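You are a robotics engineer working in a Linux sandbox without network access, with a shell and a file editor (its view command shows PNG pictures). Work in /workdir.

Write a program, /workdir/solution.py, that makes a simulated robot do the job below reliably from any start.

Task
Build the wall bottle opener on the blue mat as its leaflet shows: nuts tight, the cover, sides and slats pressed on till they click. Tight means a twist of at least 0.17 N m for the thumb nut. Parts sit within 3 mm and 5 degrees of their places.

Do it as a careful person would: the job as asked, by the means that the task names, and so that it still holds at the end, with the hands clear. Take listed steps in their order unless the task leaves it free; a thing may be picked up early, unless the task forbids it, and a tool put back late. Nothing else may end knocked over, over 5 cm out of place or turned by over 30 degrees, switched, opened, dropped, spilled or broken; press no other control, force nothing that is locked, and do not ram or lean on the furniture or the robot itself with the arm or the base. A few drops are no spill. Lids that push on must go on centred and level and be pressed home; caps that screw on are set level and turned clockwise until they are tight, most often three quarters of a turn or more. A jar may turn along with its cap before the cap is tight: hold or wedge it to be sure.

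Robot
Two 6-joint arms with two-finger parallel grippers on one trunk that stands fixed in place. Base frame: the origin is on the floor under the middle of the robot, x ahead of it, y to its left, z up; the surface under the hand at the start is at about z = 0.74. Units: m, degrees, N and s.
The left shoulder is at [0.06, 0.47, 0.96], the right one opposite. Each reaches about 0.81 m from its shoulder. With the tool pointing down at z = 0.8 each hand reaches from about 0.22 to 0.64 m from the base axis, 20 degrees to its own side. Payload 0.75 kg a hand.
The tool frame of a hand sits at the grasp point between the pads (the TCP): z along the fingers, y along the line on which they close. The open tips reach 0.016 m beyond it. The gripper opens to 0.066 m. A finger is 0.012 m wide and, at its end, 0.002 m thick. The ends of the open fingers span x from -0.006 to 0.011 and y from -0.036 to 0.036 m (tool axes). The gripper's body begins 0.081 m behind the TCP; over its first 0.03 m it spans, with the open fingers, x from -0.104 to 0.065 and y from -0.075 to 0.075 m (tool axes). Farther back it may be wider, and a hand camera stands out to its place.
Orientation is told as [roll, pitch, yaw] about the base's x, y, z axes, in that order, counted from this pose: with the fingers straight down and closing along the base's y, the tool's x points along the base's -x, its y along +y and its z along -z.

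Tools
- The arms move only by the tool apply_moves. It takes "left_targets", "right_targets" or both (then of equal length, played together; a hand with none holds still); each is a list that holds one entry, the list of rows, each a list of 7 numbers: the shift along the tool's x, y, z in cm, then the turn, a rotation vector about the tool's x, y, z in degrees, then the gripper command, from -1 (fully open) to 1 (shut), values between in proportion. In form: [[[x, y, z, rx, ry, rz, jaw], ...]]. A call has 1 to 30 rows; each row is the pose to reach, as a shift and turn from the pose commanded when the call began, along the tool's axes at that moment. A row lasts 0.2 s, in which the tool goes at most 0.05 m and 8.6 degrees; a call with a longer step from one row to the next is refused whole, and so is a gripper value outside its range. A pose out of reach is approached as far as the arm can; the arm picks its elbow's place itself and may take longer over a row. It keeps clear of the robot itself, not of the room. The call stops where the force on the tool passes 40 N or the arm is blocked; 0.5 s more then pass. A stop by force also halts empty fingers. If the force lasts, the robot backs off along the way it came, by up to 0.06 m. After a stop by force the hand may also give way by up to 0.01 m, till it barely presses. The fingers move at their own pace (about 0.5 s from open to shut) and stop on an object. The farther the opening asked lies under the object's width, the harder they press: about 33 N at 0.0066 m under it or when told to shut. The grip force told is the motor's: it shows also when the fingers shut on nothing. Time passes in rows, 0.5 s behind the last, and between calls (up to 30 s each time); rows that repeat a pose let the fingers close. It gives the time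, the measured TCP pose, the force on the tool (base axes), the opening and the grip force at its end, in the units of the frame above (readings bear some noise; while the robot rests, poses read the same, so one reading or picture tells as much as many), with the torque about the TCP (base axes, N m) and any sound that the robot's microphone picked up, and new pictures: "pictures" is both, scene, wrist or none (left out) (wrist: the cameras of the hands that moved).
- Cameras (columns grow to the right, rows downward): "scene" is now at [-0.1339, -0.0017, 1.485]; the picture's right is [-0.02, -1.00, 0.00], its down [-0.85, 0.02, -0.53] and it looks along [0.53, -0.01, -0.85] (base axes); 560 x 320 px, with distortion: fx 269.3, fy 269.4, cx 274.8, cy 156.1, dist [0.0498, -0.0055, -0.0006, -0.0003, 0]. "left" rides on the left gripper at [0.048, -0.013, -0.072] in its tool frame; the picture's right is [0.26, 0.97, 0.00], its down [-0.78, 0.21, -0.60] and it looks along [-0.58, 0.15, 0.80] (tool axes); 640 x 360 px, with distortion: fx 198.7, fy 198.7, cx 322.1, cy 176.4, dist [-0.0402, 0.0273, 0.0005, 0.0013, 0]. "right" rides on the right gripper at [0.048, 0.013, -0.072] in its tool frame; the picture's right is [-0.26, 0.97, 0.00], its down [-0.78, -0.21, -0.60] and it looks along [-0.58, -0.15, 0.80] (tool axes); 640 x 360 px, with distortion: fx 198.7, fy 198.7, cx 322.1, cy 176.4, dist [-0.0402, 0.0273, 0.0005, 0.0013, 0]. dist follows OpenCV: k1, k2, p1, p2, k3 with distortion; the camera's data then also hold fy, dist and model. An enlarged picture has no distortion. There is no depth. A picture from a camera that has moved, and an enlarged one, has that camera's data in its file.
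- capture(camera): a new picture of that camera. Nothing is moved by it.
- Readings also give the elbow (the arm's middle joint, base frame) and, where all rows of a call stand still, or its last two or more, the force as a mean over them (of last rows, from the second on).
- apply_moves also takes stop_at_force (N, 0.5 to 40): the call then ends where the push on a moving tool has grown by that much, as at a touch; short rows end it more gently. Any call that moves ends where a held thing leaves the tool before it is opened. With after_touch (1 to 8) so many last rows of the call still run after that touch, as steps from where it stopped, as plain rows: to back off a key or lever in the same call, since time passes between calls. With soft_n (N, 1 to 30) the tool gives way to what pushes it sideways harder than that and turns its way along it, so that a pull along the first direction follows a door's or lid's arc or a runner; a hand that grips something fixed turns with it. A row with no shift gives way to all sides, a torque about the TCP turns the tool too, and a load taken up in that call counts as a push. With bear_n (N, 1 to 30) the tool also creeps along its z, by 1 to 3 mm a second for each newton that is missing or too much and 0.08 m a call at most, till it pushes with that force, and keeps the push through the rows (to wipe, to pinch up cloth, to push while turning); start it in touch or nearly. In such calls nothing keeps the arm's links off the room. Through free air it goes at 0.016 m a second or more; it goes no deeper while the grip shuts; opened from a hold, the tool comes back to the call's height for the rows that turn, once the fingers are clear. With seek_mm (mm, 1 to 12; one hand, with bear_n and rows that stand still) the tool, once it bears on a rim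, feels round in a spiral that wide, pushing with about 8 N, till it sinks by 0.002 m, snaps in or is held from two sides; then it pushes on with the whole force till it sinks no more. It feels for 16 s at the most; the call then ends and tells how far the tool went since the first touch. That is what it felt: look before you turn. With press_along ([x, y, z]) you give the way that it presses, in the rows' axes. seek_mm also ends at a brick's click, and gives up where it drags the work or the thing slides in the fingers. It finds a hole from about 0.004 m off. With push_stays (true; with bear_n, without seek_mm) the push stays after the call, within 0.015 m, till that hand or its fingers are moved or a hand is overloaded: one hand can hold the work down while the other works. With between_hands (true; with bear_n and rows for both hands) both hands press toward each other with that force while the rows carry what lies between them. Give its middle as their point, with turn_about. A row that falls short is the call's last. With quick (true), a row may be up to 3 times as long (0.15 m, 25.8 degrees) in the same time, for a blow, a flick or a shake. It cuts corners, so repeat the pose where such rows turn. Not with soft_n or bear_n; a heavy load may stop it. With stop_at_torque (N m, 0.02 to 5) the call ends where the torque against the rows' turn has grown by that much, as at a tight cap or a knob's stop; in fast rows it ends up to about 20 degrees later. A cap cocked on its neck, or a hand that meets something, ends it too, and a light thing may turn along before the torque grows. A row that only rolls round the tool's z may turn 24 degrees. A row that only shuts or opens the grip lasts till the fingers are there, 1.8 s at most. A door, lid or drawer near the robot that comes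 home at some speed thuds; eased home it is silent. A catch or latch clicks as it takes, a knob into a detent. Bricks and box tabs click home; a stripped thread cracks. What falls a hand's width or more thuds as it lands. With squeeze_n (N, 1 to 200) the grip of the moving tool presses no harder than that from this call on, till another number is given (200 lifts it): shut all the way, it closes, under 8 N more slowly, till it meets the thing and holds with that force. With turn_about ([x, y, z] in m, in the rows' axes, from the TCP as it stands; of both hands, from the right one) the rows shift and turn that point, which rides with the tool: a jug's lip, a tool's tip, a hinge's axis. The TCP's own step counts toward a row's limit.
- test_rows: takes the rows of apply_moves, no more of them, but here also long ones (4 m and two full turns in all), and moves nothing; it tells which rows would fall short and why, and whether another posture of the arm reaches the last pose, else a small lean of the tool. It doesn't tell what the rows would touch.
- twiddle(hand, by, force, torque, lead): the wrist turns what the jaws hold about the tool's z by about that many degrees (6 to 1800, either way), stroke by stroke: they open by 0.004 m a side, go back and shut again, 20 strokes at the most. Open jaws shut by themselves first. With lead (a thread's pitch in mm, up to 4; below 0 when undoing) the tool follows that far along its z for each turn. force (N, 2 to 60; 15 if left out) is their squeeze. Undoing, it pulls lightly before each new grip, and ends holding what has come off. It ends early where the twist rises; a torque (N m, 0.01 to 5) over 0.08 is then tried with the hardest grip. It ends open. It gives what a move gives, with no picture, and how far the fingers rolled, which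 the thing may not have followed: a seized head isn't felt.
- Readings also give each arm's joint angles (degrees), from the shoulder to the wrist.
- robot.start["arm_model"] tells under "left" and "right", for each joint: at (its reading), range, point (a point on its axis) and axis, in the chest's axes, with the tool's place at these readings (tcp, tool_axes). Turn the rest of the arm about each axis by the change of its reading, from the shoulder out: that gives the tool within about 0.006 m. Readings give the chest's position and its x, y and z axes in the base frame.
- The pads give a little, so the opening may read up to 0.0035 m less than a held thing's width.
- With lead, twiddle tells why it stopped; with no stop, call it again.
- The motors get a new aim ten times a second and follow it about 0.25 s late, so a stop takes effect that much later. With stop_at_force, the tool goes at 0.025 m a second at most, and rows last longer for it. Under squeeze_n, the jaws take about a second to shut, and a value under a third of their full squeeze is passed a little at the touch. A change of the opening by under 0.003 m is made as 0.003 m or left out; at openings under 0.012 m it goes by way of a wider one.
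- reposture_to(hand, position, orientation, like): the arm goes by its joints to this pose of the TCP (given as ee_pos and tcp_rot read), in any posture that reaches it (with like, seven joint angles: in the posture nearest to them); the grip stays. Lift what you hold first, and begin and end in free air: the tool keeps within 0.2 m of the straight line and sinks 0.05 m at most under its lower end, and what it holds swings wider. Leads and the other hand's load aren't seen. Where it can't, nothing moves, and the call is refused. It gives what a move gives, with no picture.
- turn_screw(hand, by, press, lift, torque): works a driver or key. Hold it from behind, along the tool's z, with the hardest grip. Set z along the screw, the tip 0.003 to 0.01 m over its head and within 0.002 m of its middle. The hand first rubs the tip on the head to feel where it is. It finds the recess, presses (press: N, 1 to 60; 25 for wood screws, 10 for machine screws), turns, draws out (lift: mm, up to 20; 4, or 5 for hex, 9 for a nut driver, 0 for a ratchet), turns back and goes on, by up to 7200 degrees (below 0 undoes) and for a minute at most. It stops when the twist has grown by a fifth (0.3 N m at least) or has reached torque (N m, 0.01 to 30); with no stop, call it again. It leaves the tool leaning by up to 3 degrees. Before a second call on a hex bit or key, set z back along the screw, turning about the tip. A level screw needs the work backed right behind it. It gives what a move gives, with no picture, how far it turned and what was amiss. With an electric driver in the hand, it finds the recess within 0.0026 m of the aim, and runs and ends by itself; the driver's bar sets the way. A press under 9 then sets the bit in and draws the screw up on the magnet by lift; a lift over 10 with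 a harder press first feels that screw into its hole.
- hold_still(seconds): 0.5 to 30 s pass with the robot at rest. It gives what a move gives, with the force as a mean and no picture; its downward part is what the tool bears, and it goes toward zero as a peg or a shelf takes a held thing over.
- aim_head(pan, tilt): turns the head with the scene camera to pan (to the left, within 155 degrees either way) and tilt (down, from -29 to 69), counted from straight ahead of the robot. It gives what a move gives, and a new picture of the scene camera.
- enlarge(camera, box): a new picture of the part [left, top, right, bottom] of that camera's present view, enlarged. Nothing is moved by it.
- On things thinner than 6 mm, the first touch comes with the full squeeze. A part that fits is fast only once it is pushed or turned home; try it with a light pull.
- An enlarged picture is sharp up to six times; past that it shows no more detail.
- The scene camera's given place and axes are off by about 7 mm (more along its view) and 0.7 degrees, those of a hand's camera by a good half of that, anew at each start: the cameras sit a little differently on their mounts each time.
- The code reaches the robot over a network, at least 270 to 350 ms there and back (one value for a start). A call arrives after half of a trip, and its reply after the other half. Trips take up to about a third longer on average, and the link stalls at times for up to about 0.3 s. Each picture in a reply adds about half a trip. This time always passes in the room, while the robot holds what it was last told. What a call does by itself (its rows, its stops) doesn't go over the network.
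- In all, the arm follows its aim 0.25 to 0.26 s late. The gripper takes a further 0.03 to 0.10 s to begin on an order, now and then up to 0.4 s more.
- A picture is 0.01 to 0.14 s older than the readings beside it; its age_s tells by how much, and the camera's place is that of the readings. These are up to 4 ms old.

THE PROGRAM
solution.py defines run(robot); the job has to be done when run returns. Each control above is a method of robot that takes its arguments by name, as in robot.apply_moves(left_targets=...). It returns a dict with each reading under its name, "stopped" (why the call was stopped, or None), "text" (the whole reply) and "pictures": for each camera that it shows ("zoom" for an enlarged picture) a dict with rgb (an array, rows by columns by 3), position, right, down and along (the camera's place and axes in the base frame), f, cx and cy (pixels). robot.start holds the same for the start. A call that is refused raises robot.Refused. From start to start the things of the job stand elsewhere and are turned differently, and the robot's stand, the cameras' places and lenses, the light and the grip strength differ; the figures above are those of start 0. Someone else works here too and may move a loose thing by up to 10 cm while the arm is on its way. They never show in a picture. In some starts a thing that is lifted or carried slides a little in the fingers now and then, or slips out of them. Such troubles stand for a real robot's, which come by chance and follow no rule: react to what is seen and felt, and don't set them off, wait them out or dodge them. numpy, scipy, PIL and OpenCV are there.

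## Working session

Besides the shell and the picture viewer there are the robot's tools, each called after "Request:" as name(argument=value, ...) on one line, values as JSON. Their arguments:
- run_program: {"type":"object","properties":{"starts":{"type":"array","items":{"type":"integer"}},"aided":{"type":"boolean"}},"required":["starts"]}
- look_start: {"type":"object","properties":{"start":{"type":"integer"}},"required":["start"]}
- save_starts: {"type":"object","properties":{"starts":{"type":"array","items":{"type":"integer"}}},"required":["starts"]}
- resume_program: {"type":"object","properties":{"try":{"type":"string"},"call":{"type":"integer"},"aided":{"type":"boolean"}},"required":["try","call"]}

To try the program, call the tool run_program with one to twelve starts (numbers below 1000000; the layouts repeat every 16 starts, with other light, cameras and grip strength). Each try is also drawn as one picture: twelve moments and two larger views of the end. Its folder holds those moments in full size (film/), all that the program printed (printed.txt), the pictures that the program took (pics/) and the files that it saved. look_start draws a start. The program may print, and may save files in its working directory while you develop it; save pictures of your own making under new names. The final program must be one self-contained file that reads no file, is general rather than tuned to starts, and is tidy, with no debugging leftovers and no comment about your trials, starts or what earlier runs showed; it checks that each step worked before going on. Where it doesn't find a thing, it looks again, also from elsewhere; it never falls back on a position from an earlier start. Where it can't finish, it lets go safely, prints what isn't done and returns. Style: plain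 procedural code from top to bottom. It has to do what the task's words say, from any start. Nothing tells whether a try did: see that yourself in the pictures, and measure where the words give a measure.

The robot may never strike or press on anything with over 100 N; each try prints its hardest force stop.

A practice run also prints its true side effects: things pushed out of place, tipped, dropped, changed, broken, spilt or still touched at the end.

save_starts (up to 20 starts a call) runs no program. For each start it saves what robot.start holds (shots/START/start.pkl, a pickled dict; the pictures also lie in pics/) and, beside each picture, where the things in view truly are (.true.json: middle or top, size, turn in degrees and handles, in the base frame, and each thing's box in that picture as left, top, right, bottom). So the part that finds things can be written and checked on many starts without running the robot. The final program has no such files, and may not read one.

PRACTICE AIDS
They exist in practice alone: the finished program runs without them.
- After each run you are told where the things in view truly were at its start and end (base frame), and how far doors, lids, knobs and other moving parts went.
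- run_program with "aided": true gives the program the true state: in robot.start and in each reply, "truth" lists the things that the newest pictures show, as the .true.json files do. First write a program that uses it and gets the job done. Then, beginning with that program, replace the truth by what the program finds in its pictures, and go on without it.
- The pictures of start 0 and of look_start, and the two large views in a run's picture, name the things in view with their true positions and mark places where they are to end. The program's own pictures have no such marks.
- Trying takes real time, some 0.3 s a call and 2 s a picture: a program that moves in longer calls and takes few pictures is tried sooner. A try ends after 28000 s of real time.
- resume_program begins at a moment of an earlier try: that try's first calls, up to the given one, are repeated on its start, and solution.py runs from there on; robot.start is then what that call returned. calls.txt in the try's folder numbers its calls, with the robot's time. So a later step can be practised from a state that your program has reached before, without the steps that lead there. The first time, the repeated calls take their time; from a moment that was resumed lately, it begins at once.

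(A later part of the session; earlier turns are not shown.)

Request:
run_program(starts=[28,30,33,34,36,37,39,40,41,42,45,47], aided=true)

```text
start 28: the program ran to its end; ended at 885 s after 466 calls; force stops 0; side effects: none; picture: runs/032_start28/film.png
truly, at the start (base frame, m): back board middle [0.561, -0.073, 0.766], turned -91.0 degrees; pale plinth middle [0.32, 0.085, 0.757], turned -90.0 degrees; cast opener middle [0.426, 0.084, 0.762], turned -20.0 degrees; crate bottom middle [0.413, -0.06, 0.771], turned -90.0 degrees; magnet slug middle [0.463, -0.114, 0.752], turned 91.0 degrees; thumb nut middle [0.656, 0.173, 0.75], turned 96.0 degrees; crate side middle [0.313, -0.06, 0.777], turned -90.0 degrees; crate slat middle [0.363, -0.165, 0.757], turned -90.0 degrees; thumb nut middle [0.56, 0.142, 0.75], turned 36.0 degrees; crate side middle [0.363, -0.06, 0.777], turned -90.0 degrees; crate slat middle [0.363, -0.235, 0.757], turned -90.0 degrees; magnet cover middle [0.492, -0.304, 0.753], turned -120.0 degrees; end panel middle [0.505, 0.204, 0.874], turned 0.0 degrees; end panel middle [0.505, 0.268, 0.874], turned 0.0 degrees; long divider middle [0.335, 0.307, 0.786], turned -90.0 degrees; leaflet middle [0.788, -0.067, 0.873], turned -91.0 degrees
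truly, at the end (base frame, m): back board middle [0.532, -0.106, 0.766], turned -84.0 degrees; pale plinth middle [0.523, -0.016, 0.767], turned -84.0 degrees; cast opener middle [0.524, -0.017, 0.782], turned -84.0 degrees; crate bottom middle [0.413, -0.06, 0.771], turned -90.0 degrees; magnet slug middle [0.463, -0.114, 0.752], turned 91.0 degrees; thumb nut middle [0.665, 0.191, 0.752], turned 159.0 degrees; crate side middle [0.313, -0.06, 0.777], turned -90.0 degrees; crate slat middle [0.363, -0.165, 0.757], turned -90.0 degrees; thumb nut middle [0.518, 0.028, 0.787], turned -30.0 degrees; crate side middle [0.363, -0.06, 0.777], turned -90.0 degrees; crate slat middle [0.363, -0.235, 0.757], turned -90.0 degrees; magnet cover middle [0.492, -0.304, 0.753], turned -120.0 degrees; long divider middle [0.335, 0.307, 0.786], turned -90.0 degrees; handle bar middle [0.295, 0.598, 0.761], turned -90.0 degrees; top rail middle [0.35, 0.598, 0.757], turned -90.0 degrees; end panel middle [0.505, 0.268, 0.874], turned 0.0 degrees
0 plinth True 171s; 1 opener True 114s; 2 nut True 743s; 3 nut False 102s; cpu 141 rss 558

start 30: the program ran to its end; ended at 1225 s after 679 calls; force stops 0; side effects: none; picture: runs/032_start30/film.png
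truly, at the start (base frame, m): back board middle [0.535, 0.04, 0.766], turned -90.0 degrees; pale plinth middle [0.32, 0.185, 0.757], turned -90.0 degrees; cast opener middle [0.395, 0.173, 0.762], turned -103.0 degrees; crate bottom middle [0.413, 0.04, 0.771], turned -90.0 degrees; magnet slug middle [0.355, -0.197, 0.75], turned -122.0 degrees; thumb nut middle [0.503, 0.261, 0.75], turned 108.0 degrees; crate side middle [0.313, 0.04, 0.777], turned -90.0 degrees; crate slat middle [0.363, -0.052, 0.757], turned -86.0 degrees; crate side middle [0.363, 0.04, 0.777], turned -90.0 degrees; crate slat middle [0.359, -0.105, 0.757], turned -90.0 degrees; magnet cover middle [0.599, -0.174, 0.753], turned -32.0 degrees; end panel middle [0.505, 0.304, 0.874], turned 0.0 degrees; end panel middle [0.505, 0.368, 0.874], turned 0.0 degrees; long divider middle [0.335, 0.407, 0.786], turned -90.0 degrees; short divider middle [0.505, 0.433, 0.781], turned 0.0 degrees; short divider middle [0.505, 0.493, 0.781], turned 0.0 degrees
truly, at the end (base frame, m): back board middle [0.534, 0.041, 0.766], turned -91.0 degrees; pale plinth middle [0.535, 0.131, 0.767], turned -91.0 degrees; cast opener middle [0.536, 0.13, 0.782], turned -91.0 degrees; crate bottom middle [0.531, -0.107, 0.778], turned 179.0 degrees; thumb nut middle [0.535, 0.086, 0.787], turned -30.0 degrees; crate side middle [0.489, -0.067, 0.783], turned -91.0 degrees; crate slat middle [0.532, -0.038, 0.809], turned -91.0 degrees; thumb nut middle [0.537, 0.176, 0.787], turned -127.0 degrees; crate side middle [0.575, -0.068, 0.783], turned -91.0 degrees; crate slat middle [0.531, -0.096, 0.809], turned 89.0 degrees; magnet cover middle [0.533, 0.025, 0.775], turned 16.0 degrees; long divider middle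 [0.335, 0.407, 0.786], turned -90.0 degrees; end panel middle [0.505, 0.368, 0.874], turned 0.0 degrees; end panel middle [0.505, 0.304, 0.874], turned 0.0 degrees; short divider middle [0.505, 0.433, 0.781], turned 0.0 degrees; short divider middle [0.505, 0.493, 0.781], turned 0.0 degrees
0 plinth True 57s; 1 opener True 70s; 2 nut True 437s; 3 nut True 493s; 4 slug True 75s; 5 cover True 55s; 6 bottom True 59s; 7 side True 100s; 8 side True 82s; 9 slat True 82s; 10 slat True 126s; cpu 80 rss 619

start 33: the program ran to its end; ended at 1141 s after 584 calls; force stops 0; side effects: none; picture: runs/032_start33/film.png
truly, at the start (base frame, m): back board middle [0.535, 0.14, 0.766], turned -90.0 degrees; pale plinth middle [0.32, 0.285, 0.757], turned -90.0 degrees; cast opener middle [0.391, 0.263, 0.762], turned -87.0 degrees; crate bottom middle [0.413, 0.14, 0.771], turned -90.0 degrees; magnet slug middle [0.406, -0.085, 0.75], turned -113.0 degrees; thumb nut middle [0.491, 0.343, 0.75], turned 98.0 degrees; crate side middle [0.313, 0.14, 0.777], turned -90.0 degrees; crate slat middle [0.358, 0.018, 0.757], turned -90.0 degrees; thumb nut middle [0.56, 0.352, 0.75], turned 90.0 degrees; crate side middle [0.363, 0.14, 0.777], turned -90.0 degrees; crate slat middle [0.363, -0.035, 0.757], turned -90.0 degrees; magnet cover middle [0.538, -0.087, 0.753], turned -105.0 degrees; end panel middle [0.505, 0.404, 0.874], turned 0.0 degrees; end panel middle [0.505, 0.468, 0.874], turned 0.0 degrees; long divider middle [0.335, 0.507, 0.786], turned -90.0 degrees; short divider middle [0.505, 0.533, 0.781], turned 0.0 degrees
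truly, at the end (base frame, m): back board middle [0.534, 0.141, 0.766], turned -87.0 degrees; pale plinth middle [0.53, 0.231, 0.767], turned 92.0 degrees; cast opener middle [0.531, 0.231, 0.782], turned -87.0 degrees; crate bottom middle [0.413, 0.14, 0.771], turned -90.0 degrees; thumb nut middle [0.532, 0.186, 0.787], turned -39.0 degrees; crate side middle [0.312, 0.139, 0.777], turned -90.0 degrees; crate slat middle [0.358, 0.018, 0.757], turned -90.0 degrees; thumb nut middle [0.528, 0.276, 0.787], turned 59.0 degrees; crate side middle [0.364, 0.139, 0.777], turned -90.0 degrees; crate slat middle [0.363, -0.035, 0.757], turned -90.0 degrees; magnet cover middle [0.535, 0.125, 0.775], turned 9.0 degrees; long divider middle [0.335, 0.507, 0.786], turned -90.0 degrees; end panel middle [0.505, 0.404, 0.874], turned 0.0 degrees; end panel middle [0.505, 0.468, 0.874], turned 0.0 degrees; short divider middle [0.505, 0.533, 0.781], turned 0.0 degrees; short divider middle [0.505, 0.593, 0.781], turned 0.0 degrees
0 plinth True 69s; 1 opener True 80s; 2 nut True 343s; 3 nut True 423s; 4 slug True 46s; 5 cover False 520s; cpu 152 rss 215

start 34: the program ran to its end; ended at 1440 s after 802 calls; force stops 0; side effects: none; picture: runs/032_start34/film.png
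truly, at the start (base frame, m): back board middle [0.585, 0.04, 0.766], turned -90.0 degrees; pale plinth middle [0.37, 0.185, 0.757], turned -90.0 degrees; cast opener middle [0.467, 0.163, 0.762], turned -55.0 degrees; crate bottom middle [0.463, 0.04, 0.771], turned -90.0 degrees; magnet slug middle [0.613, -0.174, 0.75], turned 7.0 degrees; thumb nut middle [0.501, 0.043, 0.75], turned 69.0 degrees; crate side middle [0.363, 0.04, 0.777], turned -90.0 degrees; crate slat middle [0.412, -0.078, 0.757], turned -97.0 degrees; thumb nut middle [0.508, 0.256, 0.75], turned -148.0 degrees; crate side middle [0.413, 0.04, 0.777], turned -90.0 degrees; crate slat middle [0.413, -0.135, 0.757], turned -90.0 degrees; magnet cover middle [0.673, -0.207, 0.753], turned -135.0 degrees; end panel middle [0.555, 0.305, 0.874], turned 0.0 degrees; end panel middle [0.555, 0.368, 0.874], turned 0.0 degrees; long divider middle [0.385, 0.408, 0.786], turned -90.0 degrees; short divider middle [0.555, 0.433, 0.781], turned 0.0 degrees
truly, at the end (base frame, m): back board middle [0.586, 0.043, 0.766], turned -91.0 degrees; pale plinth middle [0.586, 0.133, 0.767], turned -91.0 degrees; cast opener middle [0.587, 0.133, 0.782], turned -91.0 degrees; crate bottom middle [0.584, -0.104, 0.778], turned 179.0 degrees; thumb nut middle [0.587, 0.178, 0.787], turned 17.0 degrees; crate side middle [0.627, -0.066, 0.783], turned -91.0 degrees; crate slat middle [0.585, -0.036, 0.809], turned -91.0 degrees; thumb nut middle [0.586, 0.088, 0.787], turned 63.0 degrees; crate side middle [0.541, -0.065, 0.783], turned -91.0 degrees; crate slat middle [0.584, -0.094, 0.809], turned -91.0 degrees; magnet cover middle [0.586, 0.027, 0.775], turned -96.0 degrees; long divider middle [0.385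, 0.408, 0.786], turned -90.0 degrees; end panel middle [0.555, 0.368, 0.874], turned 0.0 degrees; end panel middle [0.555, 0.305, 0.874], turned 0.0 degrees; short divider middle [0.555, 0.433, 0.781], turned 0.0 degrees; handle bar middle [0.345, 0.698, 0.761], turned -90.0 degrees
0 plinth True 87s; 1 opener True 197s; 2 nut True 393s; 3 nut True 517s; 4 slug True 61s; 5 cover True 54s; 6 bottom True 73s; 7 side True 303s; 8 side True 83s; 9 slat True 59s; 10 slat True 53s; cpu 93 rss 192

start 36: the program ran to its end; ended at 1384 s after 773 calls; force stops 0; side effects: none; picture: runs/032_start36/film.png
truly, at the start (base frame, m): back board middle [0.571, -0.033, 0.766], turned -93.0 degrees; pale plinth middle [0.37, 0.135, 0.757], turned -90.0 degrees; cast opener middle [0.453, 0.135, 0.762], turned -90.0 degrees; crate bottom middle [0.463, -0.01, 0.771], turned -90.0 degrees; magnet slug middle [0.423, -0.243, 0.75], turned -46.0 degrees; thumb nut middle [0.52, 0.181, 0.75], turned 158.0 degrees; crate side middle [0.363, -0.01, 0.777], turned -90.0 degrees; crate slat middle [0.413, -0.102, 0.757], turned -84.0 degrees; thumb nut middle [0.661, 0.188, 0.75], turned -49.0 degrees; crate side middle [0.413, -0.01, 0.777], turned -90.0 degrees; crate slat middle [0.412, -0.185, 0.757], turned -90.0 degrees; magnet cover middle [0.561, -0.251, 0.753], turned -58.0 degrees; end panel middle [0.555, 0.254, 0.874], turned 0.0 degrees; long divider middle [0.385, 0.357, 0.786], turned -90.0 degrees; end panel middle [0.555, 0.318, 0.874], turned 0.0 degrees; short divider middle [0.555, 0.383, 0.781], turned 0.0 degrees
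truly, at the end (base frame, m): back board middle [0.576, -0.01, 0.766], turned -86.0 degrees; pale plinth middle [0.57, 0.081, 0.767], turned -87.0 degrees; cast opener middle [0.569, 0.081, 0.782], turned -86.0 degrees; crate bottom middle [0.585, -0.157, 0.778], turned -176.0 degrees; thumb nut middle [0.573, 0.035, 0.787], turned -15.0 degrees; crate side middle [0.54, -0.12, 0.783], turned -86.0 degrees; crate slat middle [0.585, -0.146, 0.809], turned -86.0 degrees; thumb nut middle [0.567, 0.125, 0.787], turned -31.0 degrees; crate side middle [0.626, -0.115, 0.783], turned -86.0 degrees; crate slat middle [0.581, -0.088, 0.809], turned -86.0 degrees; magnet cover middle [0.577, -0.026, 0.775], turned 11.0 degrees; long divider middle [0.385, 0.357, 0.786], turned -90.0 degrees; handle bar middle [0.345, 0.648, 0.761], turned -90.0 degrees; end panel middle [0.555, 0.318, 0.874], turned 0.0 degrees; top rail middle [0.4, 0.648, 0.757], turned -90.0 degrees; end panel middle [0.555, 0.254, 0.874], turned 0.0 degrees
0 plinth True 111s; 1 opener True 83s; 2 nut True 442s; 3 nut True 608s; 4 slug True 52s; 5 cover True 48s; 6 bottom True 76s; 7 side True 223s; 8 side True 94s; 9 slat True 57s; 10 slat True 68s; cpu 95 rss 584

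start 37: the program ran to its end; ended at 1314 s after 712 calls; force stops 0; side effects: none; picture: runs/032_start37/film.png
truly, at the start (base frame, m): back board middle [0.585, 0.14, 0.766], turned -90.0 degrees; pale plinth middle [0.37, 0.285, 0.757], turned -90.0 degrees; cast opener middle [0.44, 0.283, 0.762], turned -92.0 degrees; crate bottom middle [0.463, 0.14, 0.771], turned -90.0 degrees; magnet slug middle [0.324, 0.1, 0.75], turned 155.0 degrees; thumb nut middle [0.54, 0.353, 0.75], turned 86.0 degrees; crate side middle [0.363, 0.14, 0.777], turned -90.0 degrees; crate slat middle [0.413, 0.029, 0.757], turned -86.0 degrees; thumb nut middle [0.656, 0.35, 0.75], turned 89.0 degrees; crate side middle [0.413, 0.14, 0.777], turned -90.0 degrees; crate slat middle [0.412, -0.035, 0.757], turned -90.0 degrees; magnet cover middle [0.516, -0.097, 0.753], turned -53.0 degrees; end panel middle [0.555, 0.404, 0.874], turned 0.0 degrees; end panel middle [0.555, 0.468, 0.874], turned 0.0 degrees; long divider middle [0.385, 0.507, 0.786], turned -90.0 degrees
truly, at the end (base frame, m): back board middle [0.581, 0.143, 0.766], turned -91.0 degrees; pale plinth middle [0.583, 0.234, 0.767], turned 89.0 degrees; cast opener middle [0.583, 0.234, 0.782], turned -91.0 degrees; thumb nut middle [0.582, 0.188, 0.787], turned -52.0 degrees; crate side middle [0.537, 0.036, 0.783], turned -90.0 degrees; crate slat middle [0.58, 0.006, 0.809], turned -91.0 degrees; thumb nut middle [0.583, 0.278, 0.787], turned 33.0 degrees; crate side middle [0.623, 0.034, 0.783], turned -91.0 degrees; crate slat middle [0.58, 0.064, 0.809], turned -90.0 degrees; magnet cover middle [0.581, 0.127, 0.775], turned 24.0 degrees; long divider middle [0.385, 0.507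, 0.786], turned -90.0 degrees; end panel middle [0.555, 0.404, 0.874], turned 0.0 degrees; end panel middle [0.555, 0.468, 0.874], turned 0.0 degrees; short divider middle [0.555, 0.533, 0.781], turned 0.0 degrees; short divider middle [0.555, 0.593, 0.781], turned 0.0 degrees
0 plinth True 85s; 1 opener True 76s; 2 nut True 375s; 3 nut True 453s; 4 slug True 73s; 5 cover True 158s; 6 bottom True 86s; 7 side True 207s; 8 side True 106s; 9 slat True 71s; 10 slat True 55s; cpu 64 rss 199

start 39: the program ran to its end; ended at 159 s after 89 calls; force stops 0; side effects: none; picture: runs/032_start39/film.png
truly, at the start (base frame, m): back board middle [0.585, 0.09, 0.766], turned -90.0 degrees; pale plinth middle [0.37, 0.235, 0.757], turned -90.0 degrees; cast opener middle [0.453, 0.235, 0.762], turned -90.0 degrees; crate bottom middle [0.463, 0.09, 0.771], turned -90.0 degrees; magnet slug middle [0.544, -0.113, 0.75], turned -148.0 degrees; thumb nut middle [0.423, 0.325, 0.75], turned 100.0 degrees; crate side middle [0.363, 0.09, 0.777], turned -90.0 degrees; crate slat middle [0.412, -0.003, 0.757], turned -89.0 degrees; thumb nut middle [0.514, 0.292, 0.75], turned 165.0 degrees; crate side middle [0.413, 0.09, 0.777], turned -90.0 degrees; crate slat middle [0.411, -0.089, 0.757], turned -91.0 degrees; magnet cover middle [0.617, -0.148, 0.753], turned -79.0 degrees; end panel middle [0.555, 0.355, 0.874], turned 0.0 degrees; end panel middle [0.555, 0.418, 0.874], turned 0.0 degrees; long divider middle [0.385, 0.458, 0.786], turned -90.0 degrees; short divider middle [0.555, 0.483, 0.781], turned 0.0 degrees
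truly, at the end (base frame, m): back board middle [0.583, 0.092, 0.766], turned -89.0 degrees; pale plinth middle [0.582, 0.182, 0.767], turned 90.0 degrees; cast opener middle [0.452, 0.236, 0.762], turned -89.0 degrees; crate bottom middle [0.463, 0.09, 0.771], turned -90.0 degrees; magnet slug middle [0.544, -0.113, 0.75], turned -148.0 degrees; thumb nut middle [0.423, 0.325, 0.75], turned 100.0 degrees; crate side middle [0.363, 0.09, 0.777], turned -90.0 degrees; crate slat middle [0.412, -0.003, 0.757], turned -89.0 degrees; thumb nut middle [0.514, 0.292, 0.75], turned 165.0 degrees; crate side middle [0.413, 0.09, 0.777], turned -90.0 degrees; crate slat middle [0.411, -0.089, 0.757], turned -91.0 degrees; magnet cover middle [0.617, -0.148, 0.753], turned -79.0 degrees; long divider middle [0.385, 0.458, 0.786], turned -90.0 degrees; end panel middle [0.555, 0.418, 0.874], turned 0.0 degrees; end panel middle [0.555, 0.355, 0.874], turned 0.0 degrees; short divider middle [0.555, 0.483, 0.781], turned 0.0 degrees
0 plinth True 73s; 1 opener False 51s; cpu 19 rss 197

start 40: the program ran to its end; ended at 1326 s after 717 calls; force stops 0; side effects: none; picture: runs/032_start40/film.png
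truly, at the start (base frame, m): back board middle [0.535, 0.14, 0.766], turned -90.0 degrees; pale plinth middle [0.32, 0.285, 0.757], turned -90.0 degrees; cast opener middle [0.388, 0.266, 0.762], turned -85.0 degrees; crate bottom middle [0.413, 0.14, 0.771], turned -90.0 degrees; magnet slug middle [0.51, -0.077, 0.75], turned -80.0 degrees; thumb nut middle [0.265, 0.128, 0.75], turned -154.0 degrees; crate side middle [0.313, 0.14, 0.777], turned -90.0 degrees; crate slat middle [0.363, 0.023, 0.757], turned -85.0 degrees; thumb nut middle [0.575, 0.356, 0.75], turned 55.0 degrees; crate side middle [0.363, 0.14, 0.777], turned -90.0 degrees; crate slat middle [0.359, -0.044, 0.757], turned -88.0 degrees; magnet cover middle [0.574, -0.09, 0.753], turned 66.0 degrees; end panel middle [0.505, 0.404, 0.874], turned 0.0 degrees; end panel middle [0.505, 0.468, 0.874], turned 0.0 degrees; long divider middle [0.335, 0.507, 0.786], turned -90.0 degrees; short divider middle [0.505, 0.533, 0.781], turned 0.0 degrees
truly, at the end (base frame, m): back board middle [0.531, 0.141, 0.766], turned -90.0 degrees; pale plinth middle [0.531, 0.232, 0.767], turned 90.0 degrees; cast opener middle [0.531, 0.232, 0.782], turned -90.0 degrees; crate bottom middle [0.532, -0.006, 0.778], turned 0.0 degrees; thumb nut middle [0.531, 0.186, 0.787], turned -73.0 degrees; crate side middle [0.488, 0.033, 0.783], turned 90.0 degrees; crate slat middle [0.531, 0.004, 0.809], turned -90.0 degrees; thumb nut middle [0.531, 0.276, 0.787], turned -20.0 degrees; crate side middle [0.574, 0.034, 0.783], turned 90.0 degrees; crate slat middle [0.531, 0.062, 0.809], turned -90.0 degrees; magnet cover middle [0.531, 0.125, 0.775], turned -128.0 degrees; long divider middle [0.335, 0.507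, 0.786], turned -90.0 degrees; end panel middle [0.505, 0.404, 0.874], turned 0.0 degrees; end panel middle [0.505, 0.468, 0.874], turned 0.0 degrees; short divider middle [0.505, 0.533, 0.781], turned 0.0 degrees; short divider middle [0.505, 0.593, 0.781], turned 0.0 degrees
0 plinth True 66s; 1 opener True 89s; 2 nut True 355s; 3 nut True 472s; 4 slug True 133s; 5 cover True 118s; 6 bottom True 58s; 7 side True 155s; 8 side True 114s; 9 slat True 81s; 10 slat True 65s; cpu 75 rss 197

start 41: the program ran to its end; ended at 1418 s after 782 calls; force stops 1, the hardest at 40 N; side effects: none; picture: runs/032_start41/film.png
truly, at the start (base frame, m): back board middle [0.585, 0.09, 0.766], turned -90.0 degrees; pale plinth middle [0.37, 0.235, 0.757], turned -90.0 degrees; cast opener middle [0.446, 0.218, 0.762], turned -87.0 degrees; crate bottom middle [0.463, 0.09, 0.771], turned -90.0 degrees; magnet slug middle [0.497, -0.157, 0.75], turned 18.0 degrees; thumb nut middle [0.544, 0.294, 0.75], turned -139.0 degrees; crate side middle [0.363, 0.09, 0.777], turned -90.0 degrees; crate slat middle [0.41, 0.001, 0.757], turned -81.0 degrees; thumb nut middle [0.69, 0.277, 0.75], turned -130.0 degrees; crate side middle [0.413, 0.09, 0.777], turned -90.0 degrees; crate slat middle [0.411, -0.08, 0.757], turned -85.0 degrees; magnet cover middle [0.681, -0.135, 0.753], turned -115.0 degrees; end panel middle [0.555, 0.354, 0.874], turned 0.0 degrees; end panel middle [0.555, 0.418, 0.874], turned 0.0 degrees; long divider middle [0.385, 0.457, 0.786], turned -90.0 degrees; short divider middle [0.555, 0.483, 0.781], turned 0.0 degrees
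truly, at the end (base frame, m): back board middle [0.584, 0.089, 0.766], turned -91.0 degrees; pale plinth middle [0.586, 0.18, 0.767], turned 90.0 degrees; cast opener middle [0.586, 0.179, 0.782], turned -90.0 degrees; thumb nut middle [0.585, 0.134, 0.787], turned 94.0 degrees; crate side middle [0.626, -0.019, 0.783], turned -90.0 degrees; crate slat middle [0.583, -0.048, 0.809], turned -91.0 degrees; thumb nut middle [0.586, 0.224, 0.787], turned -167.0 degrees; crate side middle [0.54, -0.018, 0.783], turned -91.0 degrees; crate slat middle [0.583, 0.01, 0.809], turned -90.0 degrees; magnet cover middle [0.584, 0.073, 0.775], turned -24.0 degrees; long divider middle [0.385, 0.457, 0.786], turned -90.0 degrees; end panel middle [0.555, 0.418, 0.874], turned 0.0 degrees; end panel middle [0.555, 0.354, 0.874], turned 0.0 degrees; short divider middle [0.555, 0.483, 0.781], turned 0.0 degrees; short divider middle [0.555, 0.543, 0.781], turned 0.0 degrees; handle bar middle [0.345, 0.748, 0.761], turned -90.0 degrees
0 plinth True 103s; 1 opener True 74s; 2 nut True 364s; 3 nut True 447s; 4 slug True 131s; 5 cover True 103s; 6 bottom True 63s; 7 side True 262s; 8 side True 98s; 9 slat True 65s; 10 slat True 101s; cpu 84 rss 190

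start 42: the program ran to its end; ended at 1458 s after 806 calls; force stops 0; side effects: none; picture: runs/032_start42/film.png
truly, at the start (base frame, m): back board middle [0.542, 0.032, 0.766], turned 96.0 degrees; pale plinth middle [0.32, 0.185, 0.757], turned -90.0 degrees; cast opener middle [0.403, 0.185, 0.762], turned -90.0 degrees; crate bottom middle [0.413, 0.04, 0.771], turned -90.0 degrees; magnet slug middle [0.362, -0.198, 0.75], turned -90.0 degrees; thumb nut middle [0.533, 0.255, 0.75], turned 91.0 degrees; crate side middle [0.313, 0.04, 0.777], turned -90.0 degrees; crate slat middle [0.362, -0.059, 0.757], turned -92.0 degrees; thumb nut middle [0.584, 0.249, 0.75], turned -9.0 degrees; crate side middle [0.363, 0.04, 0.777], turned -90.0 degrees; crate slat middle [0.359, -0.137, 0.757], turned -94.0 degrees; magnet cover middle [0.592, -0.193, 0.753], turned 177.0 degrees; end panel middle [0.505, 0.305, 0.874], turned 0.0 degrees; end panel middle [0.505, 0.368, 0.874], turned 0.0 degrees; long divider middle [0.335, 0.408, 0.786], turned -90.0 degrees; short divider middle [0.505, 0.433, 0.781], turned 0.0 degrees
truly, at the end (base frame, m): back board middle [0.536, 0.038, 0.766], turned 90.0 degrees; pale plinth middle [0.536, -0.052, 0.767], turned -90.0 degrees; cast opener middle [0.536, -0.052, 0.782], turned 90.0 degrees; crate bottom middle [0.537, 0.185, 0.778], turned -1.0 degrees; thumb nut middle [0.535, -0.097, 0.787], turned -131.0 degrees; crate side middle [0.58, 0.146, 0.783], turned -90.0 degrees; crate slat middle [0.537, 0.175, 0.809], turned -91.0 degrees; thumb nut middle [0.536, -0.007, 0.787], turned -128.0 degrees; crate side middle [0.494, 0.146, 0.783], turned -90.0 degrees; crate slat middle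 [0.537, 0.117, 0.809], turned 90.0 degrees; magnet cover middle [0.536, 0.054, 0.775], turned 166.0 degrees; long divider middle [0.335, 0.408, 0.786], turned -90.0 degrees; end panel middle [0.505, 0.368, 0.874], turned 0.0 degrees; end panel middle [0.505, 0.305, 0.874], turned 0.0 degrees; short divider middle [0.505, 0.433, 0.781], turned 0.0 degrees; short divider middle [0.505, 0.493, 0.781], turned 0.0 degrees
0 plinth True 89s; 1 opener True 142s; 2 nut True 520s; 3 nut True 505s; 4 slug True 45s; 5 cover True 71s; 6 bottom True 91s; 7 side True 211s; 8 side True 80s; 9 slat True 70s; 10 slat True 115s; cpu 106 rss 199

start 45: the program ran to its end; ended at 1131 s after 639 calls; force stops 0; side effects: none; picture: runs/032_start45/film.png
truly, at the start (base frame, m): back board middle [0.535, 0.04, 0.766], turned -90.0 degrees; pale plinth middle [0.32, 0.185, 0.757], turned -90.0 degrees; cast opener middle [0.399, 0.166, 0.762], turned -89.0 degrees; crate bottom middle [0.413, 0.04, 0.771], turned -90.0 degrees; magnet slug middle [0.363, -0.197, 0.75], turned 6.0 degrees; thumb nut middle [0.513, 0.255, 0.75], turned 122.0 degrees; crate side middle [0.313, 0.04, 0.777], turned -90.0 degrees; crate slat middle [0.361, -0.074, 0.757], turned -91.0 degrees; thumb nut middle [0.621, 0.256, 0.75], turned 96.0 degrees; crate side middle [0.363, 0.04, 0.777], turned -90.0 degrees; crate slat middle [0.363, -0.135, 0.757], turned -90.0 degrees; magnet cover middle [0.522, -0.182, 0.753], turned 179.0 degrees; end panel middle [0.505, 0.304, 0.874], turned 0.0 degrees; end panel middle [0.505, 0.368, 0.874], turned 0.0 degrees; long divider middle [0.335, 0.407, 0.786], turned -90.0 degrees; short divider middle [0.505, 0.433, 0.781], turned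 0.0 degrees
truly, at the end (base frame, m): back board middle [0.53, 0.043, 0.766], turned -90.0 degrees; pale plinth middle [0.531, 0.133, 0.767], turned 90.0 degrees; cast opener middle [0.53, 0.133, 0.782], turned -90.0 degrees; crate bottom middle [0.529, -0.104, 0.778], turned 180.0 degrees; thumb nut middle [0.531, 0.088, 0.787], turned -23.0 degrees; crate side middle [0.486, -0.065, 0.783], turned -90.0 degrees; crate slat middle [0.529, -0.094, 0.809], turned -90.0 degrees; thumb nut middle [0.531, 0.178, 0.787], turned 33.0 degrees; crate side middle [0.572, -0.065, 0.783], turned -90.0 degrees; crate slat middle [0.53, -0.036, 0.809], turned -90.0 degrees; magnet cover middle [0.53, 0.027, 0.775], turned -118.0 degrees; long divider middle [0.335, 0.407, 0.786], turned -90.0 degrees; end panel middle [0.505, 0.368, 0.874], turned 0.0 degrees; end panel middle [0.505, 0.304, 0.874], turned 0.0 degrees; short divider middle [0.505, 0.433, 0.781], turned 0.0 degrees; short divider middle [0.505, 0.493, 0.781], turned 0.0 degrees
0 plinth True 69s; 1 opener True 98s; 2 nut True 374s; 3 nut True 458s; 4 slug True 81s; 5 cover True 77s; 6 bottom True 63s; 7 side True 79s; 8 side True 63s; 9 slat True 63s; 10 slat True 69s; cpu 55 rss 199

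start 47: the program ran to its end; ended at 1215 s after 697 calls; force stops 0; side effects: none; picture: runs/032_start47/film.png
truly, at the start (base frame, m): back board middle [0.535, -0.01, 0.766], turned -90.0 degrees; pale plinth middle [0.314, 0.136, 0.757], turned -90.0 degrees; cast opener middle [0.393, 0.135, 0.762], turned -91.0 degrees; crate bottom middle [0.413, -0.01, 0.771], turned -90.0 degrees; magnet slug middle [0.45, -0.063, 0.751], turned 165.0 degrees; thumb nut middle [0.514, 0.201, 0.75], turned 90.0 degrees; crate side middle [0.313, -0.01, 0.777], turned -90.0 degrees; crate slat middle [0.36, -0.104, 0.757], turned -80.0 degrees; thumb nut middle [0.573, 0.201, 0.75], turned 88.0 degrees; crate side middle [0.363, -0.01, 0.777], turned -90.0 degrees; crate slat middle [0.363, -0.185, 0.757], turned -90.0 degrees; magnet cover middle [0.484, -0.228, 0.753], turned 35.0 degrees; end panel middle [0.505, 0.255, 0.874], turned 0.0 degrees; end panel middle [0.505, 0.318, 0.874], turned 0.0 degrees; long divider middle [0.335, 0.358, 0.786], turned -90.0 degrees; short divider middle [0.505, 0.383, 0.781], turned 0.0 degrees
truly, at the end (base frame, m): back board middle [0.533, -0.009, 0.766], turned -90.0 degrees; pale plinth middle [0.533, 0.081, 0.767], turned -90.0 degrees; cast opener middle [0.533, 0.081, 0.782], turned -90.0 degrees; crate bottom middle [0.533, -0.155, 0.778], turned -180.0 degrees; thumb nut middle [0.533, 0.036, 0.787], turned -87.0 degrees; crate side middle [0.49, -0.117, 0.783], turned -90.0 degrees; crate slat middle [0.534, -0.146, 0.809], turned -90.0 degrees; thumb nut middle [0.532, 0.126, 0.787], turned 20.0 degrees; crate side middle [0.576, -0.116, 0.783], turned -90.0 degrees; crate slat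 middle [0.533, -0.088, 0.809], turned 90.0 degrees; magnet cover middle [0.533, -0.025, 0.775], turned -6.0 degrees; long divider middle [0.335, 0.358, 0.786], turned -90.0 degrees; end panel middle [0.505, 0.318, 0.874], turned 0.0 degrees; end panel middle [0.505, 0.255, 0.874], turned 0.0 degrees; handle bar middle [0.295, 0.648, 0.761], turned -90.0 degrees; short divider middle [0.505, 0.443, 0.781], turned 0.0 degrees
0 plinth True 59s; 1 opener True 57s; 2 nut True 369s; 3 nut True 586s; 4 slug True 74s; 5 cover True 67s; 6 bottom True 61s; 7 side True 110s; 8 side True 103s; 9 slat True 66s; 10 slat True 85s; cpu 67 rss 190
```

```bash
cd /workdir; grep -v '  bear\|stroke\|pull' runs/032_start39/log.txt | cut -c1-220
```

```text
#17 L1 ok x5 m0.81 brd 0.86/239 cam 8.9/5.1 
#19 L2 ok x1 m0.79 brd 0.82/298 cam 3.0/0.7 
#21 L3 ok x1 m0.76 brd 0.79/250 cam 1.2/0.5 
#32 L4 ok x5 m0.80 brd 0.84/179 cam 9.4/4.2 
#34 L5 ok x1 m0.75 brd 0.83/271 cam 12.0/0.6 
#36 L6 ok x1 m0.81 brd 0.83/276 cam 1.3/0.6 
#36 MISSING []
#36 PLAN plinth ('fit', 'left', 1.2, 20, array([ 0., -0.,  4.]))
#36 take_hold
 #42 L7 ok x1 m0.76 brd 0.88/20 cam 3.7/0.5 plinth 0.95/285 true [-145. -215.   15.] err [ 1.3 -0.6  0.2] tilt 0/0
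#51 L8 ok x1 m0.71 brd 0.65/241 cam 0.8/0.4 plinth 0.96/272 true [-78. -48.  66.] err [0.  0.1 0.6] tilt 1/1
#52 lower_onto
 #55 L9 ok x1 m0.87 brd 0.86/238 cam 0.6/0.1 plinth 0.96/272 true [-90.  -1.  60.] err [-0.7 -0.1  0.5] tilt 0/0 at [-0.7 -1.1 35.5  0.3  0.2  0.2]
 #63 L10 ok x1 m0.77 brd 0.63/291 cam 0.4/0.1 plinth 0.94/263 true [-90.  -0.  28.] err [-2.8 -0.7 -1.4] tilt 1/1 at [-2.9 -1.1  1.6 -0.6  0.1 -0.1]
#63 push_down
#68 L11 ok x1 m0.79 brd 0.77/444 cam 0.3/0.2 plinth 0.89/270 true [-90.   1.  25.] err [ 0.3 -0.4  0.1] tilt 0/0
#68 over place [ 0.59 -0.08  0.42] [-0.16 -0.43 -0.23]
#68 PLAN opener ('fit', 'left', 1.2, 15, array([-0., -0.,  2.]))
#68 take_hold
 #71 L12 ok x1 m0.74 brd 0.78/383 cam 0.5/0.1 opener 0.79/324 true [-145. -127.   20.] err [ 0.3 -0.6  0.2] tilt 0/0
#75 !! None stopped in row 6 (left hand): the held thing left the tool; the commanded pose is now the measured one []
#75 FAILED opener
#75 free_hand
#78 free_hand FALSE
#78 survey
#83 PLAN opener None
#83 FAILED opener
#83 survey
#86 PLAN opener None
#86 FAILED opener
#86 survey
#89 PLAN opener None
#89 FAILED opener
```

```bash
cd /workdir; grep -v 'stroke\|pull' runs/032_start33/log.txt | awk '/PLAN slug/{p=1} p' | cut -c1-220 | head -150
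```

```text
#391 PLAN slug ('fit', 'left', 2.3, 30, array([-0.,  0., 12.]))
#391 take_hold
 #395 L43 ok x1 m0.82 brd 0.87/136 cam 1.7/0.5 slug 0.81/237 true [ 222. -138.    8.] err [ 0.7  0.5 -0.5] tilt 0/0
#404 L44 ok x1 m0.74 brd 0.77/554 cam 0.9/0.5 slug 0.80/209 true [17.  1. 57.] err [-0.2  0.6  0.5] tilt 0/0 at [ 0.1 -1.9 27.5  0.2 -0.  -0.1]
#405 lower_onto
 #408 L45 ok x1 m0.77 brd 0.82/500 cam 0.2/0.0 slug 0.82/209 true [16.  0. 46.] err [ 0.6 -0.3  0.3] tilt 0/0 at [-0.7 -0.2 16.3  0.2  0.1 -0.3]
 #410   bear 4 [-0.1  1.4  5.4  0.1  0.1  0.1] [2.5, -1.0, 3.4]
 #411   bear 2.5 [-0.   1.2  4.8  0.2 -0.   0.2] [-10.0, 9.9, 2.7]
 #413 L46 ok x1 m0.77 brd 0.79/467 cam 0.2/0.0 slug 0.86/162 true [15. -1. 34.] err [0.5 0.8 0.3] tilt 0/0 at [ 0.5  0.3  4.3 -0.  -0.2  0.3]
#413 push_down
#418 L47 ok x1 m0.75 brd 0.80/486 cam 0.9/0.1 slug 0.87/182 true [16. -1. 30.] err [-0.1  0.8  0. ] tilt 0/0
#418 over place [-0.04  0.09  0.03] [-0.07  0.05 -0.02]
#418 PLAN cover ('rest', 'right', 3.6, 20, array([-0., -0., 11.]))
#418 take_hold
 #423 L48 ok x5 m0.71 brd 0.78/199 cam 2.4/0.2 cover 0.66/413 true [231.  -6.  11.] err [ 0.8 -0.4 -0.2] tilt 0/0
#427 put_down
 #431 L49 ok x1 m0.73 brd 0.91/53 cam 0.9/0.3 cover 0.62/380 true [ 221. -246.   50.] err [-0.  -1.5 -0.5] tilt 1/0 at [ 3.  -1.6 38.8 -1.2  0.9 -0.2]
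 #437 L50 ok x5 m0.70 brd 0.85/53 cam 0.3/0.1 cover 0.63/419 true [ 223. -246.   11.] err [ 0.1 -2.1 -0.3] tilt 1/0
#437 PLAN cover ('fit', 'left', 0.7, 25, array([-0., -0., 11.]))
#437 take_hold
 #443 L51 ok x1 m0.75 brd 0.92/30 cam 1.9/0.1 cover 0.71/406 true [ 223. -246.   11.] err [-0.4 -1.4 -0.5] tilt 0/0
#452 L52 BAD x5 m0.64 brd 0.67/477 cam 0.9/0.2 cover 0.49/360 true [14.  2. 68.] err [-0.5  0.2 -0.2] tilt 1/0 at [ 0.9 -3.5 34.1 -0.4  0.5  0.4]
#454 L53 ok x5 m0.71 brd 0.67/480 cam 0.1/0.0 cover 0.70/349 true [14.  2. 68.] err [ 0.3  0.9 -0.2] tilt 1/0 at [ 0.5 -3.5 34.8 -0.  -0.5  0.3]
#455 lower_onto
 #458 L54 ok x5 m0.70 brd 0.69/342 cam 0.1/0.1 cover 0.70/353 true [15. -1. 47.] err [ 0.6  0.7 -0.1] tilt 1/1 at [ 0.2 -0.1 13.9 -0.1  0.9 -0. ]
 #460   bear 4 [-0.2  0.6  7.1 -0.  -0.1  0.1] [-4.5, 3.9, 6.5]
 #461   bear 4 [ 0.1  0.5  6.6 -0.1  0.3 -0. ] [12.1, -9.2, -1.8]
 #462   bear 4 [ 0.2  0.6  6.7 -0.   0.3 -0. ] [6.2, -6.2, -1.8]
 #463   bear 4 [ 0.3  0.5  6.7 -0.1  0.4 -0.1] [9.0, -7.5, -1.5]
 #464   bear 4 [ 0.5  0.5  6.7 -0.1  0.3 -0. ] [11.5, -6.5, -2.0]
 #465   bear 4 [ 0.2  0.4  5.   0.  -0.2 -0.1] [-6.8, 5.3, 4.1]
 #466   bear 2.5 [-0.3  0.2  1.4  0.2 -0.1 -0.1] [-7.0, 4.9, 2.1]
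 #467   bear 2.5 [-0.5 -0.1  0.7 -0.   0.  -0. ] [0.2, -0.6, 4.9]
 #469 L55 ok x1 m0.74 brd 0.77/260 cam 0.3/0.0 cover 0.69/339 true [15. -1. 33.] err [ 1.1  1.1 -0.1] tilt 2/2 at [-0.7 -0.5 -0.1 -0.9  2.3 -0. ]
#469 push_down
 #470   bear 8 [-1.2 -0.6 -0.1 -0.9  2.6 -0. ] [-5.9, 3.3, 16.7]
 #471   bear 13 [-1.1 -0.5 -1.2 -0.7  2.7  0.1] [-1.5, 0.3, 18.1]
 #472   bear 18 [-0.9 -0.5 -3.4 -0.7  2.5  0.1] [-4.2, 2.8, 20.2]
 #473   bear 23 [-0.8 -0.5 -3.4 -0.7  2.5  0.2] [1.5, 0.1, 26.3]
 #474   bear 28 [-0.6 -0.6 -3.5 -0.6  2.5  0.4] [0.1, 1.5, 31.3]
 #475   bear 32 [-0.5 -0.7 -3.5 -0.5  2.5  0.4] [-4.2, 3.2, 34.7]
#480 L56 ok x1 m0.74 brd 0.79/275 cam 0.2/0.1 cover 0.71/398 true [16.  0. 33.] err [ 0.1  0.1 -0.2] tilt 0/0
#480 over place [ 0.36 -0.04 -0.08] [ 0.17 -0.18 -0.4 ]
#480 press_on
 #483 L57 ok x1 m0.73 brd 0.89/294 cam 1.3/0.3 
 #485 push_down
  #486   bear 8 [-1.4 -0.1 -0.3 -0.2  0.1  0.1] [0.2, 0.1, 15.2]
  #487   bear 13 [-1.3 -0.  -0.3 -0.   0.3  0.1] [-7.8, 6.8, 18.1]
  #488   bear 18 [-1.3  0.1 -0.3 -0.1  0.2  0.1] [-9.5, 7.9, 23.0]
  #489   bear 23 [-1.3  0.1 -0.3 -0.2  0.2  0.1] [-11.7, 9.2, 27.8]
  #490   bear 28 [-1.1  0.2 -0.4 -0.2  0.2  0.2] [9.3, -6.2, 35.4]
  #491   bear 32 [-1.   0.3 -0.4 -0.1  0.4  0.3] [-4.8, 4.0, 39.8]
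#496 L58 ok x5 m0.70 brd 0.87/320 cam 0.6/0.1 cover 0.63/391 true [16.  0. 33.] err [-0.2 -0.4  0.2] tilt 0/0
#496 over place [-0.2   0.23  0.34] [-0.25  0.07  0.12]
#496 press_on
 #498 L59 ok x1 m0.74 brd 0.89/301 cam 0.2/0.0 
 #500 push_down
  #501   bear 8 [-0.9 -0.2 -0.1 -0.1  0.3  0.1] [7.3, -5.7, 16.1]
  #502   bear 13 [-0.9 -0.1 -0.1 -0.1  0.3  0.1] [1.2, -0.8, 19.1]
  #503   bear 18 [-0.9  0.  -0.1 -0.1  0.4  0.1] [-0.3, 0.8, 22.7]
  #504   bear 23 [-0.8  0.1 -0.2 -0.1  0.3  0.1] [7.7, -5.8, 29.3]
  #505   bear 28 [-0.7  0.2 -0.2 -0.1  0.3  0.1] [2.6, -1.5, 34.0]
  #506   bear 32 [-0.6  0.2 -0.2 -0.2  0.4  0.2] [-10.2, 7.8, 36.2]
#511 L60 ok x5 m0.69 brd 0.87/316 cam 0.3/0.1 cover 0.62/386 true [16.  0. 33.] err [-0.4 -0.   1.7] tilt 2/0
#511 over place [0.43 0.73 2.37] [-0.23  0.06  1.09]
#511 FAILED cover
#511 survey
 #520 L61 ok x1 m0.82 brd 0.87/191 cam 1.0/0.1 
#520 PLAN cover None
#520 FAILED cover
#520 survey
 #528 L62 ok x1 m0.82 brd 0.87/186 cam 0.3/0.1 
#528 PLAN cover ('rest', 'left', 8.2, 65, array([-0., -0., 11.]))
#528 take_hold
 #531 L63 BAD x5 m0.64 brd 0.92/69 cam 1.7/0.3 cover 0.49/259 true [16.  0. 33.] err [-146.6 -195.    -5.7] tilt 90/0
#531 take_hold FALSE
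#531 FAILED cover
#531 survey
 #539 L64 ok x1 m0.81 brd 0.84/189 cam 0.8/0.3 
#539 PLAN cover ('fit', 'left', 2.4, -5, array([ 0.,  0., 11.]))
#539 take_hold
 #543 L65 ok x4 m0.75 brd 0.86/224 cam 1.2/0.3 cover 0.56/63 true [16.  0. 33.] err [-162.9    9.8  -19.9] tilt 15/0
#550 take_hold FALSE
#550 FAILED cover
#550 survey
 #559 L66 ok x1 m0.81 brd 0.84/188 cam 0.6/0.2 
#559 PLAN cover ('fit', 'left', 4.8, 40, array([-0., -0., 11.]))
#559 take_hold
 #562 L67 BAD x5 m0.46 brd 0.51/89 cam 45.6/4.3 cover 0.48/57 true [16.  0. 33.] err [-30.2 148.7 -22. ] tilt 0/0
#562 take_hold FALSE
#562 FAILED cover
#562 survey
 #571 L68 ok x1 m0.81 brd 0.84/189 cam 0.2/0.1 
#571 PLAN cover ('rest', 'left', 7.3, 65, array([-0., -0., 11.]))
#571 take_hold
 #574 L69 ok x5 m0.68 brd 0.91/71 cam 1.2/0.2 cover 0.52/74 true [16.  0. 33.] err [-198.3 -187.6   -5.6] tilt 102/0
#583 take_hold FALSE
#583 FAILED cover
```

```bash
cd /workdir; awk '/^#46[5-9] |^#47[0-9] /{p=1} /^#480 /{p=0} p' runs/032_start33/replies.txt | grep -v 'joint angles\|elbow\|right_\|chest' | cut -c1-400 | head -120; grep -h '!!' runs/032_start*/log.txt | grep -v torque | cut -c1-200 | sed 's/^ *#[0-9]* //' | sort | uniq -c
```

```text
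#465 apply_moves {}
clock: 853.0
left_ee_pos: [0.5274, 0.1287, 0.7843]
left_tcp_rot: [2.6, -22.6, -50.2]
left_wrist_force: [-6.8, 5.3, 4.1]
left_moment: [-0.03, -0.01, -0.04]
left_finger_gap: 0.0348
left_finger_force: 32.9
left joints allow a turn about the tool's z of: [150.0, -190.0]
head pan, tilt: [3.0, 49.9]
#466 apply_moves {}
clock: 854.6
left_ee_pos: [0.5277, 0.1283, 0.7807]
left_tcp_rot: [2.4, -22.6, -50.1]
left_wrist_force: [-7.0, 4.9, 2.1]
left_moment: [0.1, 0.03, 0.01]
left_finger_gap: 0.0348
left_finger_force: 32.9
left joints allow a turn about the tool's z of: [150.0, -190.0]
head pan, tilt: [3.0, 49.9]
#467 apply_moves {}
clock: 856.2
left_ee_pos: [0.5279, 0.1282, 0.78]
left_tcp_rot: [2.6, -22.8, -50.1]
left_wrist_force: [0.2, -0.6, 4.9]
left_moment: [0.06, 0.14, 0.06]
left_finger_gap: 0.0348
left_finger_force: 32.9
left joints allow a turn about the tool's z of: [150.0, -190.0]
head pan, tilt: [3.0, 49.9]
#468 capture {'camera': 'left'}
taken
#469 enlarge {'camera': 'left', 'box': [201, 76, 438, 210]}
2.63 times; it has an f, cx and cy of its own
#470 apply_moves {}
clock: 859.2
left_ee_pos: [0.5282, 0.1282, 0.7791]
left_tcp_rot: [2.4, -23.1, -50.0]
left_wrist_force: [-5.9, 3.3, 16.7]
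left_moment: [-0.08, 0.09, 0.12]
left_finger_gap: 0.0348
left_finger_force: 33.1
left joints allow a turn about the tool's z of: [150.0, -190.0]
head pan, tilt: [3.0, 49.9]
#471 apply_moves {}
clock: 861.0
left_ee_pos: [0.5281, 0.1282, 0.778]
left_tcp_rot: [2.2, -23.1, -49.8]
left_wrist_force: [-1.5, 0.3, 18.1]
left_moment: [-0.02, 0.16, 0.17]
left_finger_gap: 0.0348
left_finger_force: 33.4
left joints allow a turn about the tool's z of: [150.0, -190.0]
head pan, tilt: [3.0, 49.9]
#472 apply_moves {}
clock: 862.8
left_ee_pos: [0.528, 0.1284, 0.7759]
left_tcp_rot: [2.3, -22.9, -49.9]
left_wrist_force: [-4.2, 2.8, 20.2]
left_moment: [-0.3, -0.2, 0.09]
left_finger_gap: 0.0347
left_finger_force: 33.1
left joints allow a turn about the tool's z of: [150.0, -190.0]
head pan, tilt: [3.0, 49.9]
#473 apply_moves {}
clock: 864.6
left_ee_pos: [0.528, 0.1285, 0.7759]
left_tcp_rot: [2.3, -22.9, -49.8]
left_wrist_force: [1.5, 0.1, 26.3]
left_moment: [-0.43, -0.03, 0.03]
left_finger_gap: 0.0347
left_finger_force: 33.2
left joints allow a turn about the tool's z of: [150.0, -190.0]
head pan, tilt: [3.0, 49.9]
#474 apply_moves {}
clock: 866.4
left_ee_pos: [0.528, 0.1287, 0.7758]
left_tcp_rot: [2.2, -22.9, -49.5]
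left_wrist_force: [0.1, 1.5, 31.3]
left_moment: [-0.64, 0.16, -0.06]
left_finger_gap: 0.0347
left_finger_force: 32.9
left joints allow a turn about the tool's z of: [150.0, -190.0]
head pan, tilt: [3.0, 49.9]
#475 apply_moves {}
clock: 868.2
left_ee_pos: [0.5281, 0.1288, 0.7758]
left_tcp_rot: [2.1, -22.9, -49.5]
left_wrist_force: [-4.2, 3.2, 34.7]
left_moment: [-0.41, -0.36, 0.33]
left_finger_gap: 0.0347
left_finger_force: 32.7
left joints allow a turn about the tool's z of: [150.0, -190.0]
head pan, tilt: [3.0, 49.9]
#476 apply_moves {}
clock: 869.9
left_ee_pos: [0.5278, 0.1282, 0.7754]
left_tcp_rot: [2.1, -22.8, -49.5]
left_wrist_force: [0.2, -0.7, -3.3]
left_moment: [-0.01, -0.14, -0.06]
left_finger_gap: 0.0347
left_finger_force: 33.2
left joints allow a turn about the tool's z of: [150.0, -190.0]
head pan, tilt: [3.0, 49.9]
#477 apply_moves {}
clock: 871.3
left_ee_pos: [0.5293, 0.1276, 0.7767]
left_tcp_rot: [2.2, -23.2, -49.5]
left_wrist_force: [0.7, -1.4, -4.0]
left_mean force: [0.5, -0.58, -3.96]
left_moment: [0.1, 0.13, -0.04]
left_finger_gap: 0.0448
left_finger_force: 0.1
left joints allow a turn about the tool's z of: [150.0, -190.0]
head pan, tilt: [3.0, 49.9]
#478 apply_moves {}
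clock: 873.7
left_ee_pos: [0.5286, 0.1282, 0.8084]
left_tcp_rot: [2.1, -22.8, -49.4]
left_wrist_force: [-1.8, 0.3, -6.8]
      1 !! None stopped in row 3 (right hand): the force on the tool passed its limit at 40 N (the readings are from after the stop); the commanded pose is now the measured one []
      1 !! None stopped in row 6 (left hand): the held thing left the tool; the commanded pose is now the measured one []
     45 !! snap None []
```

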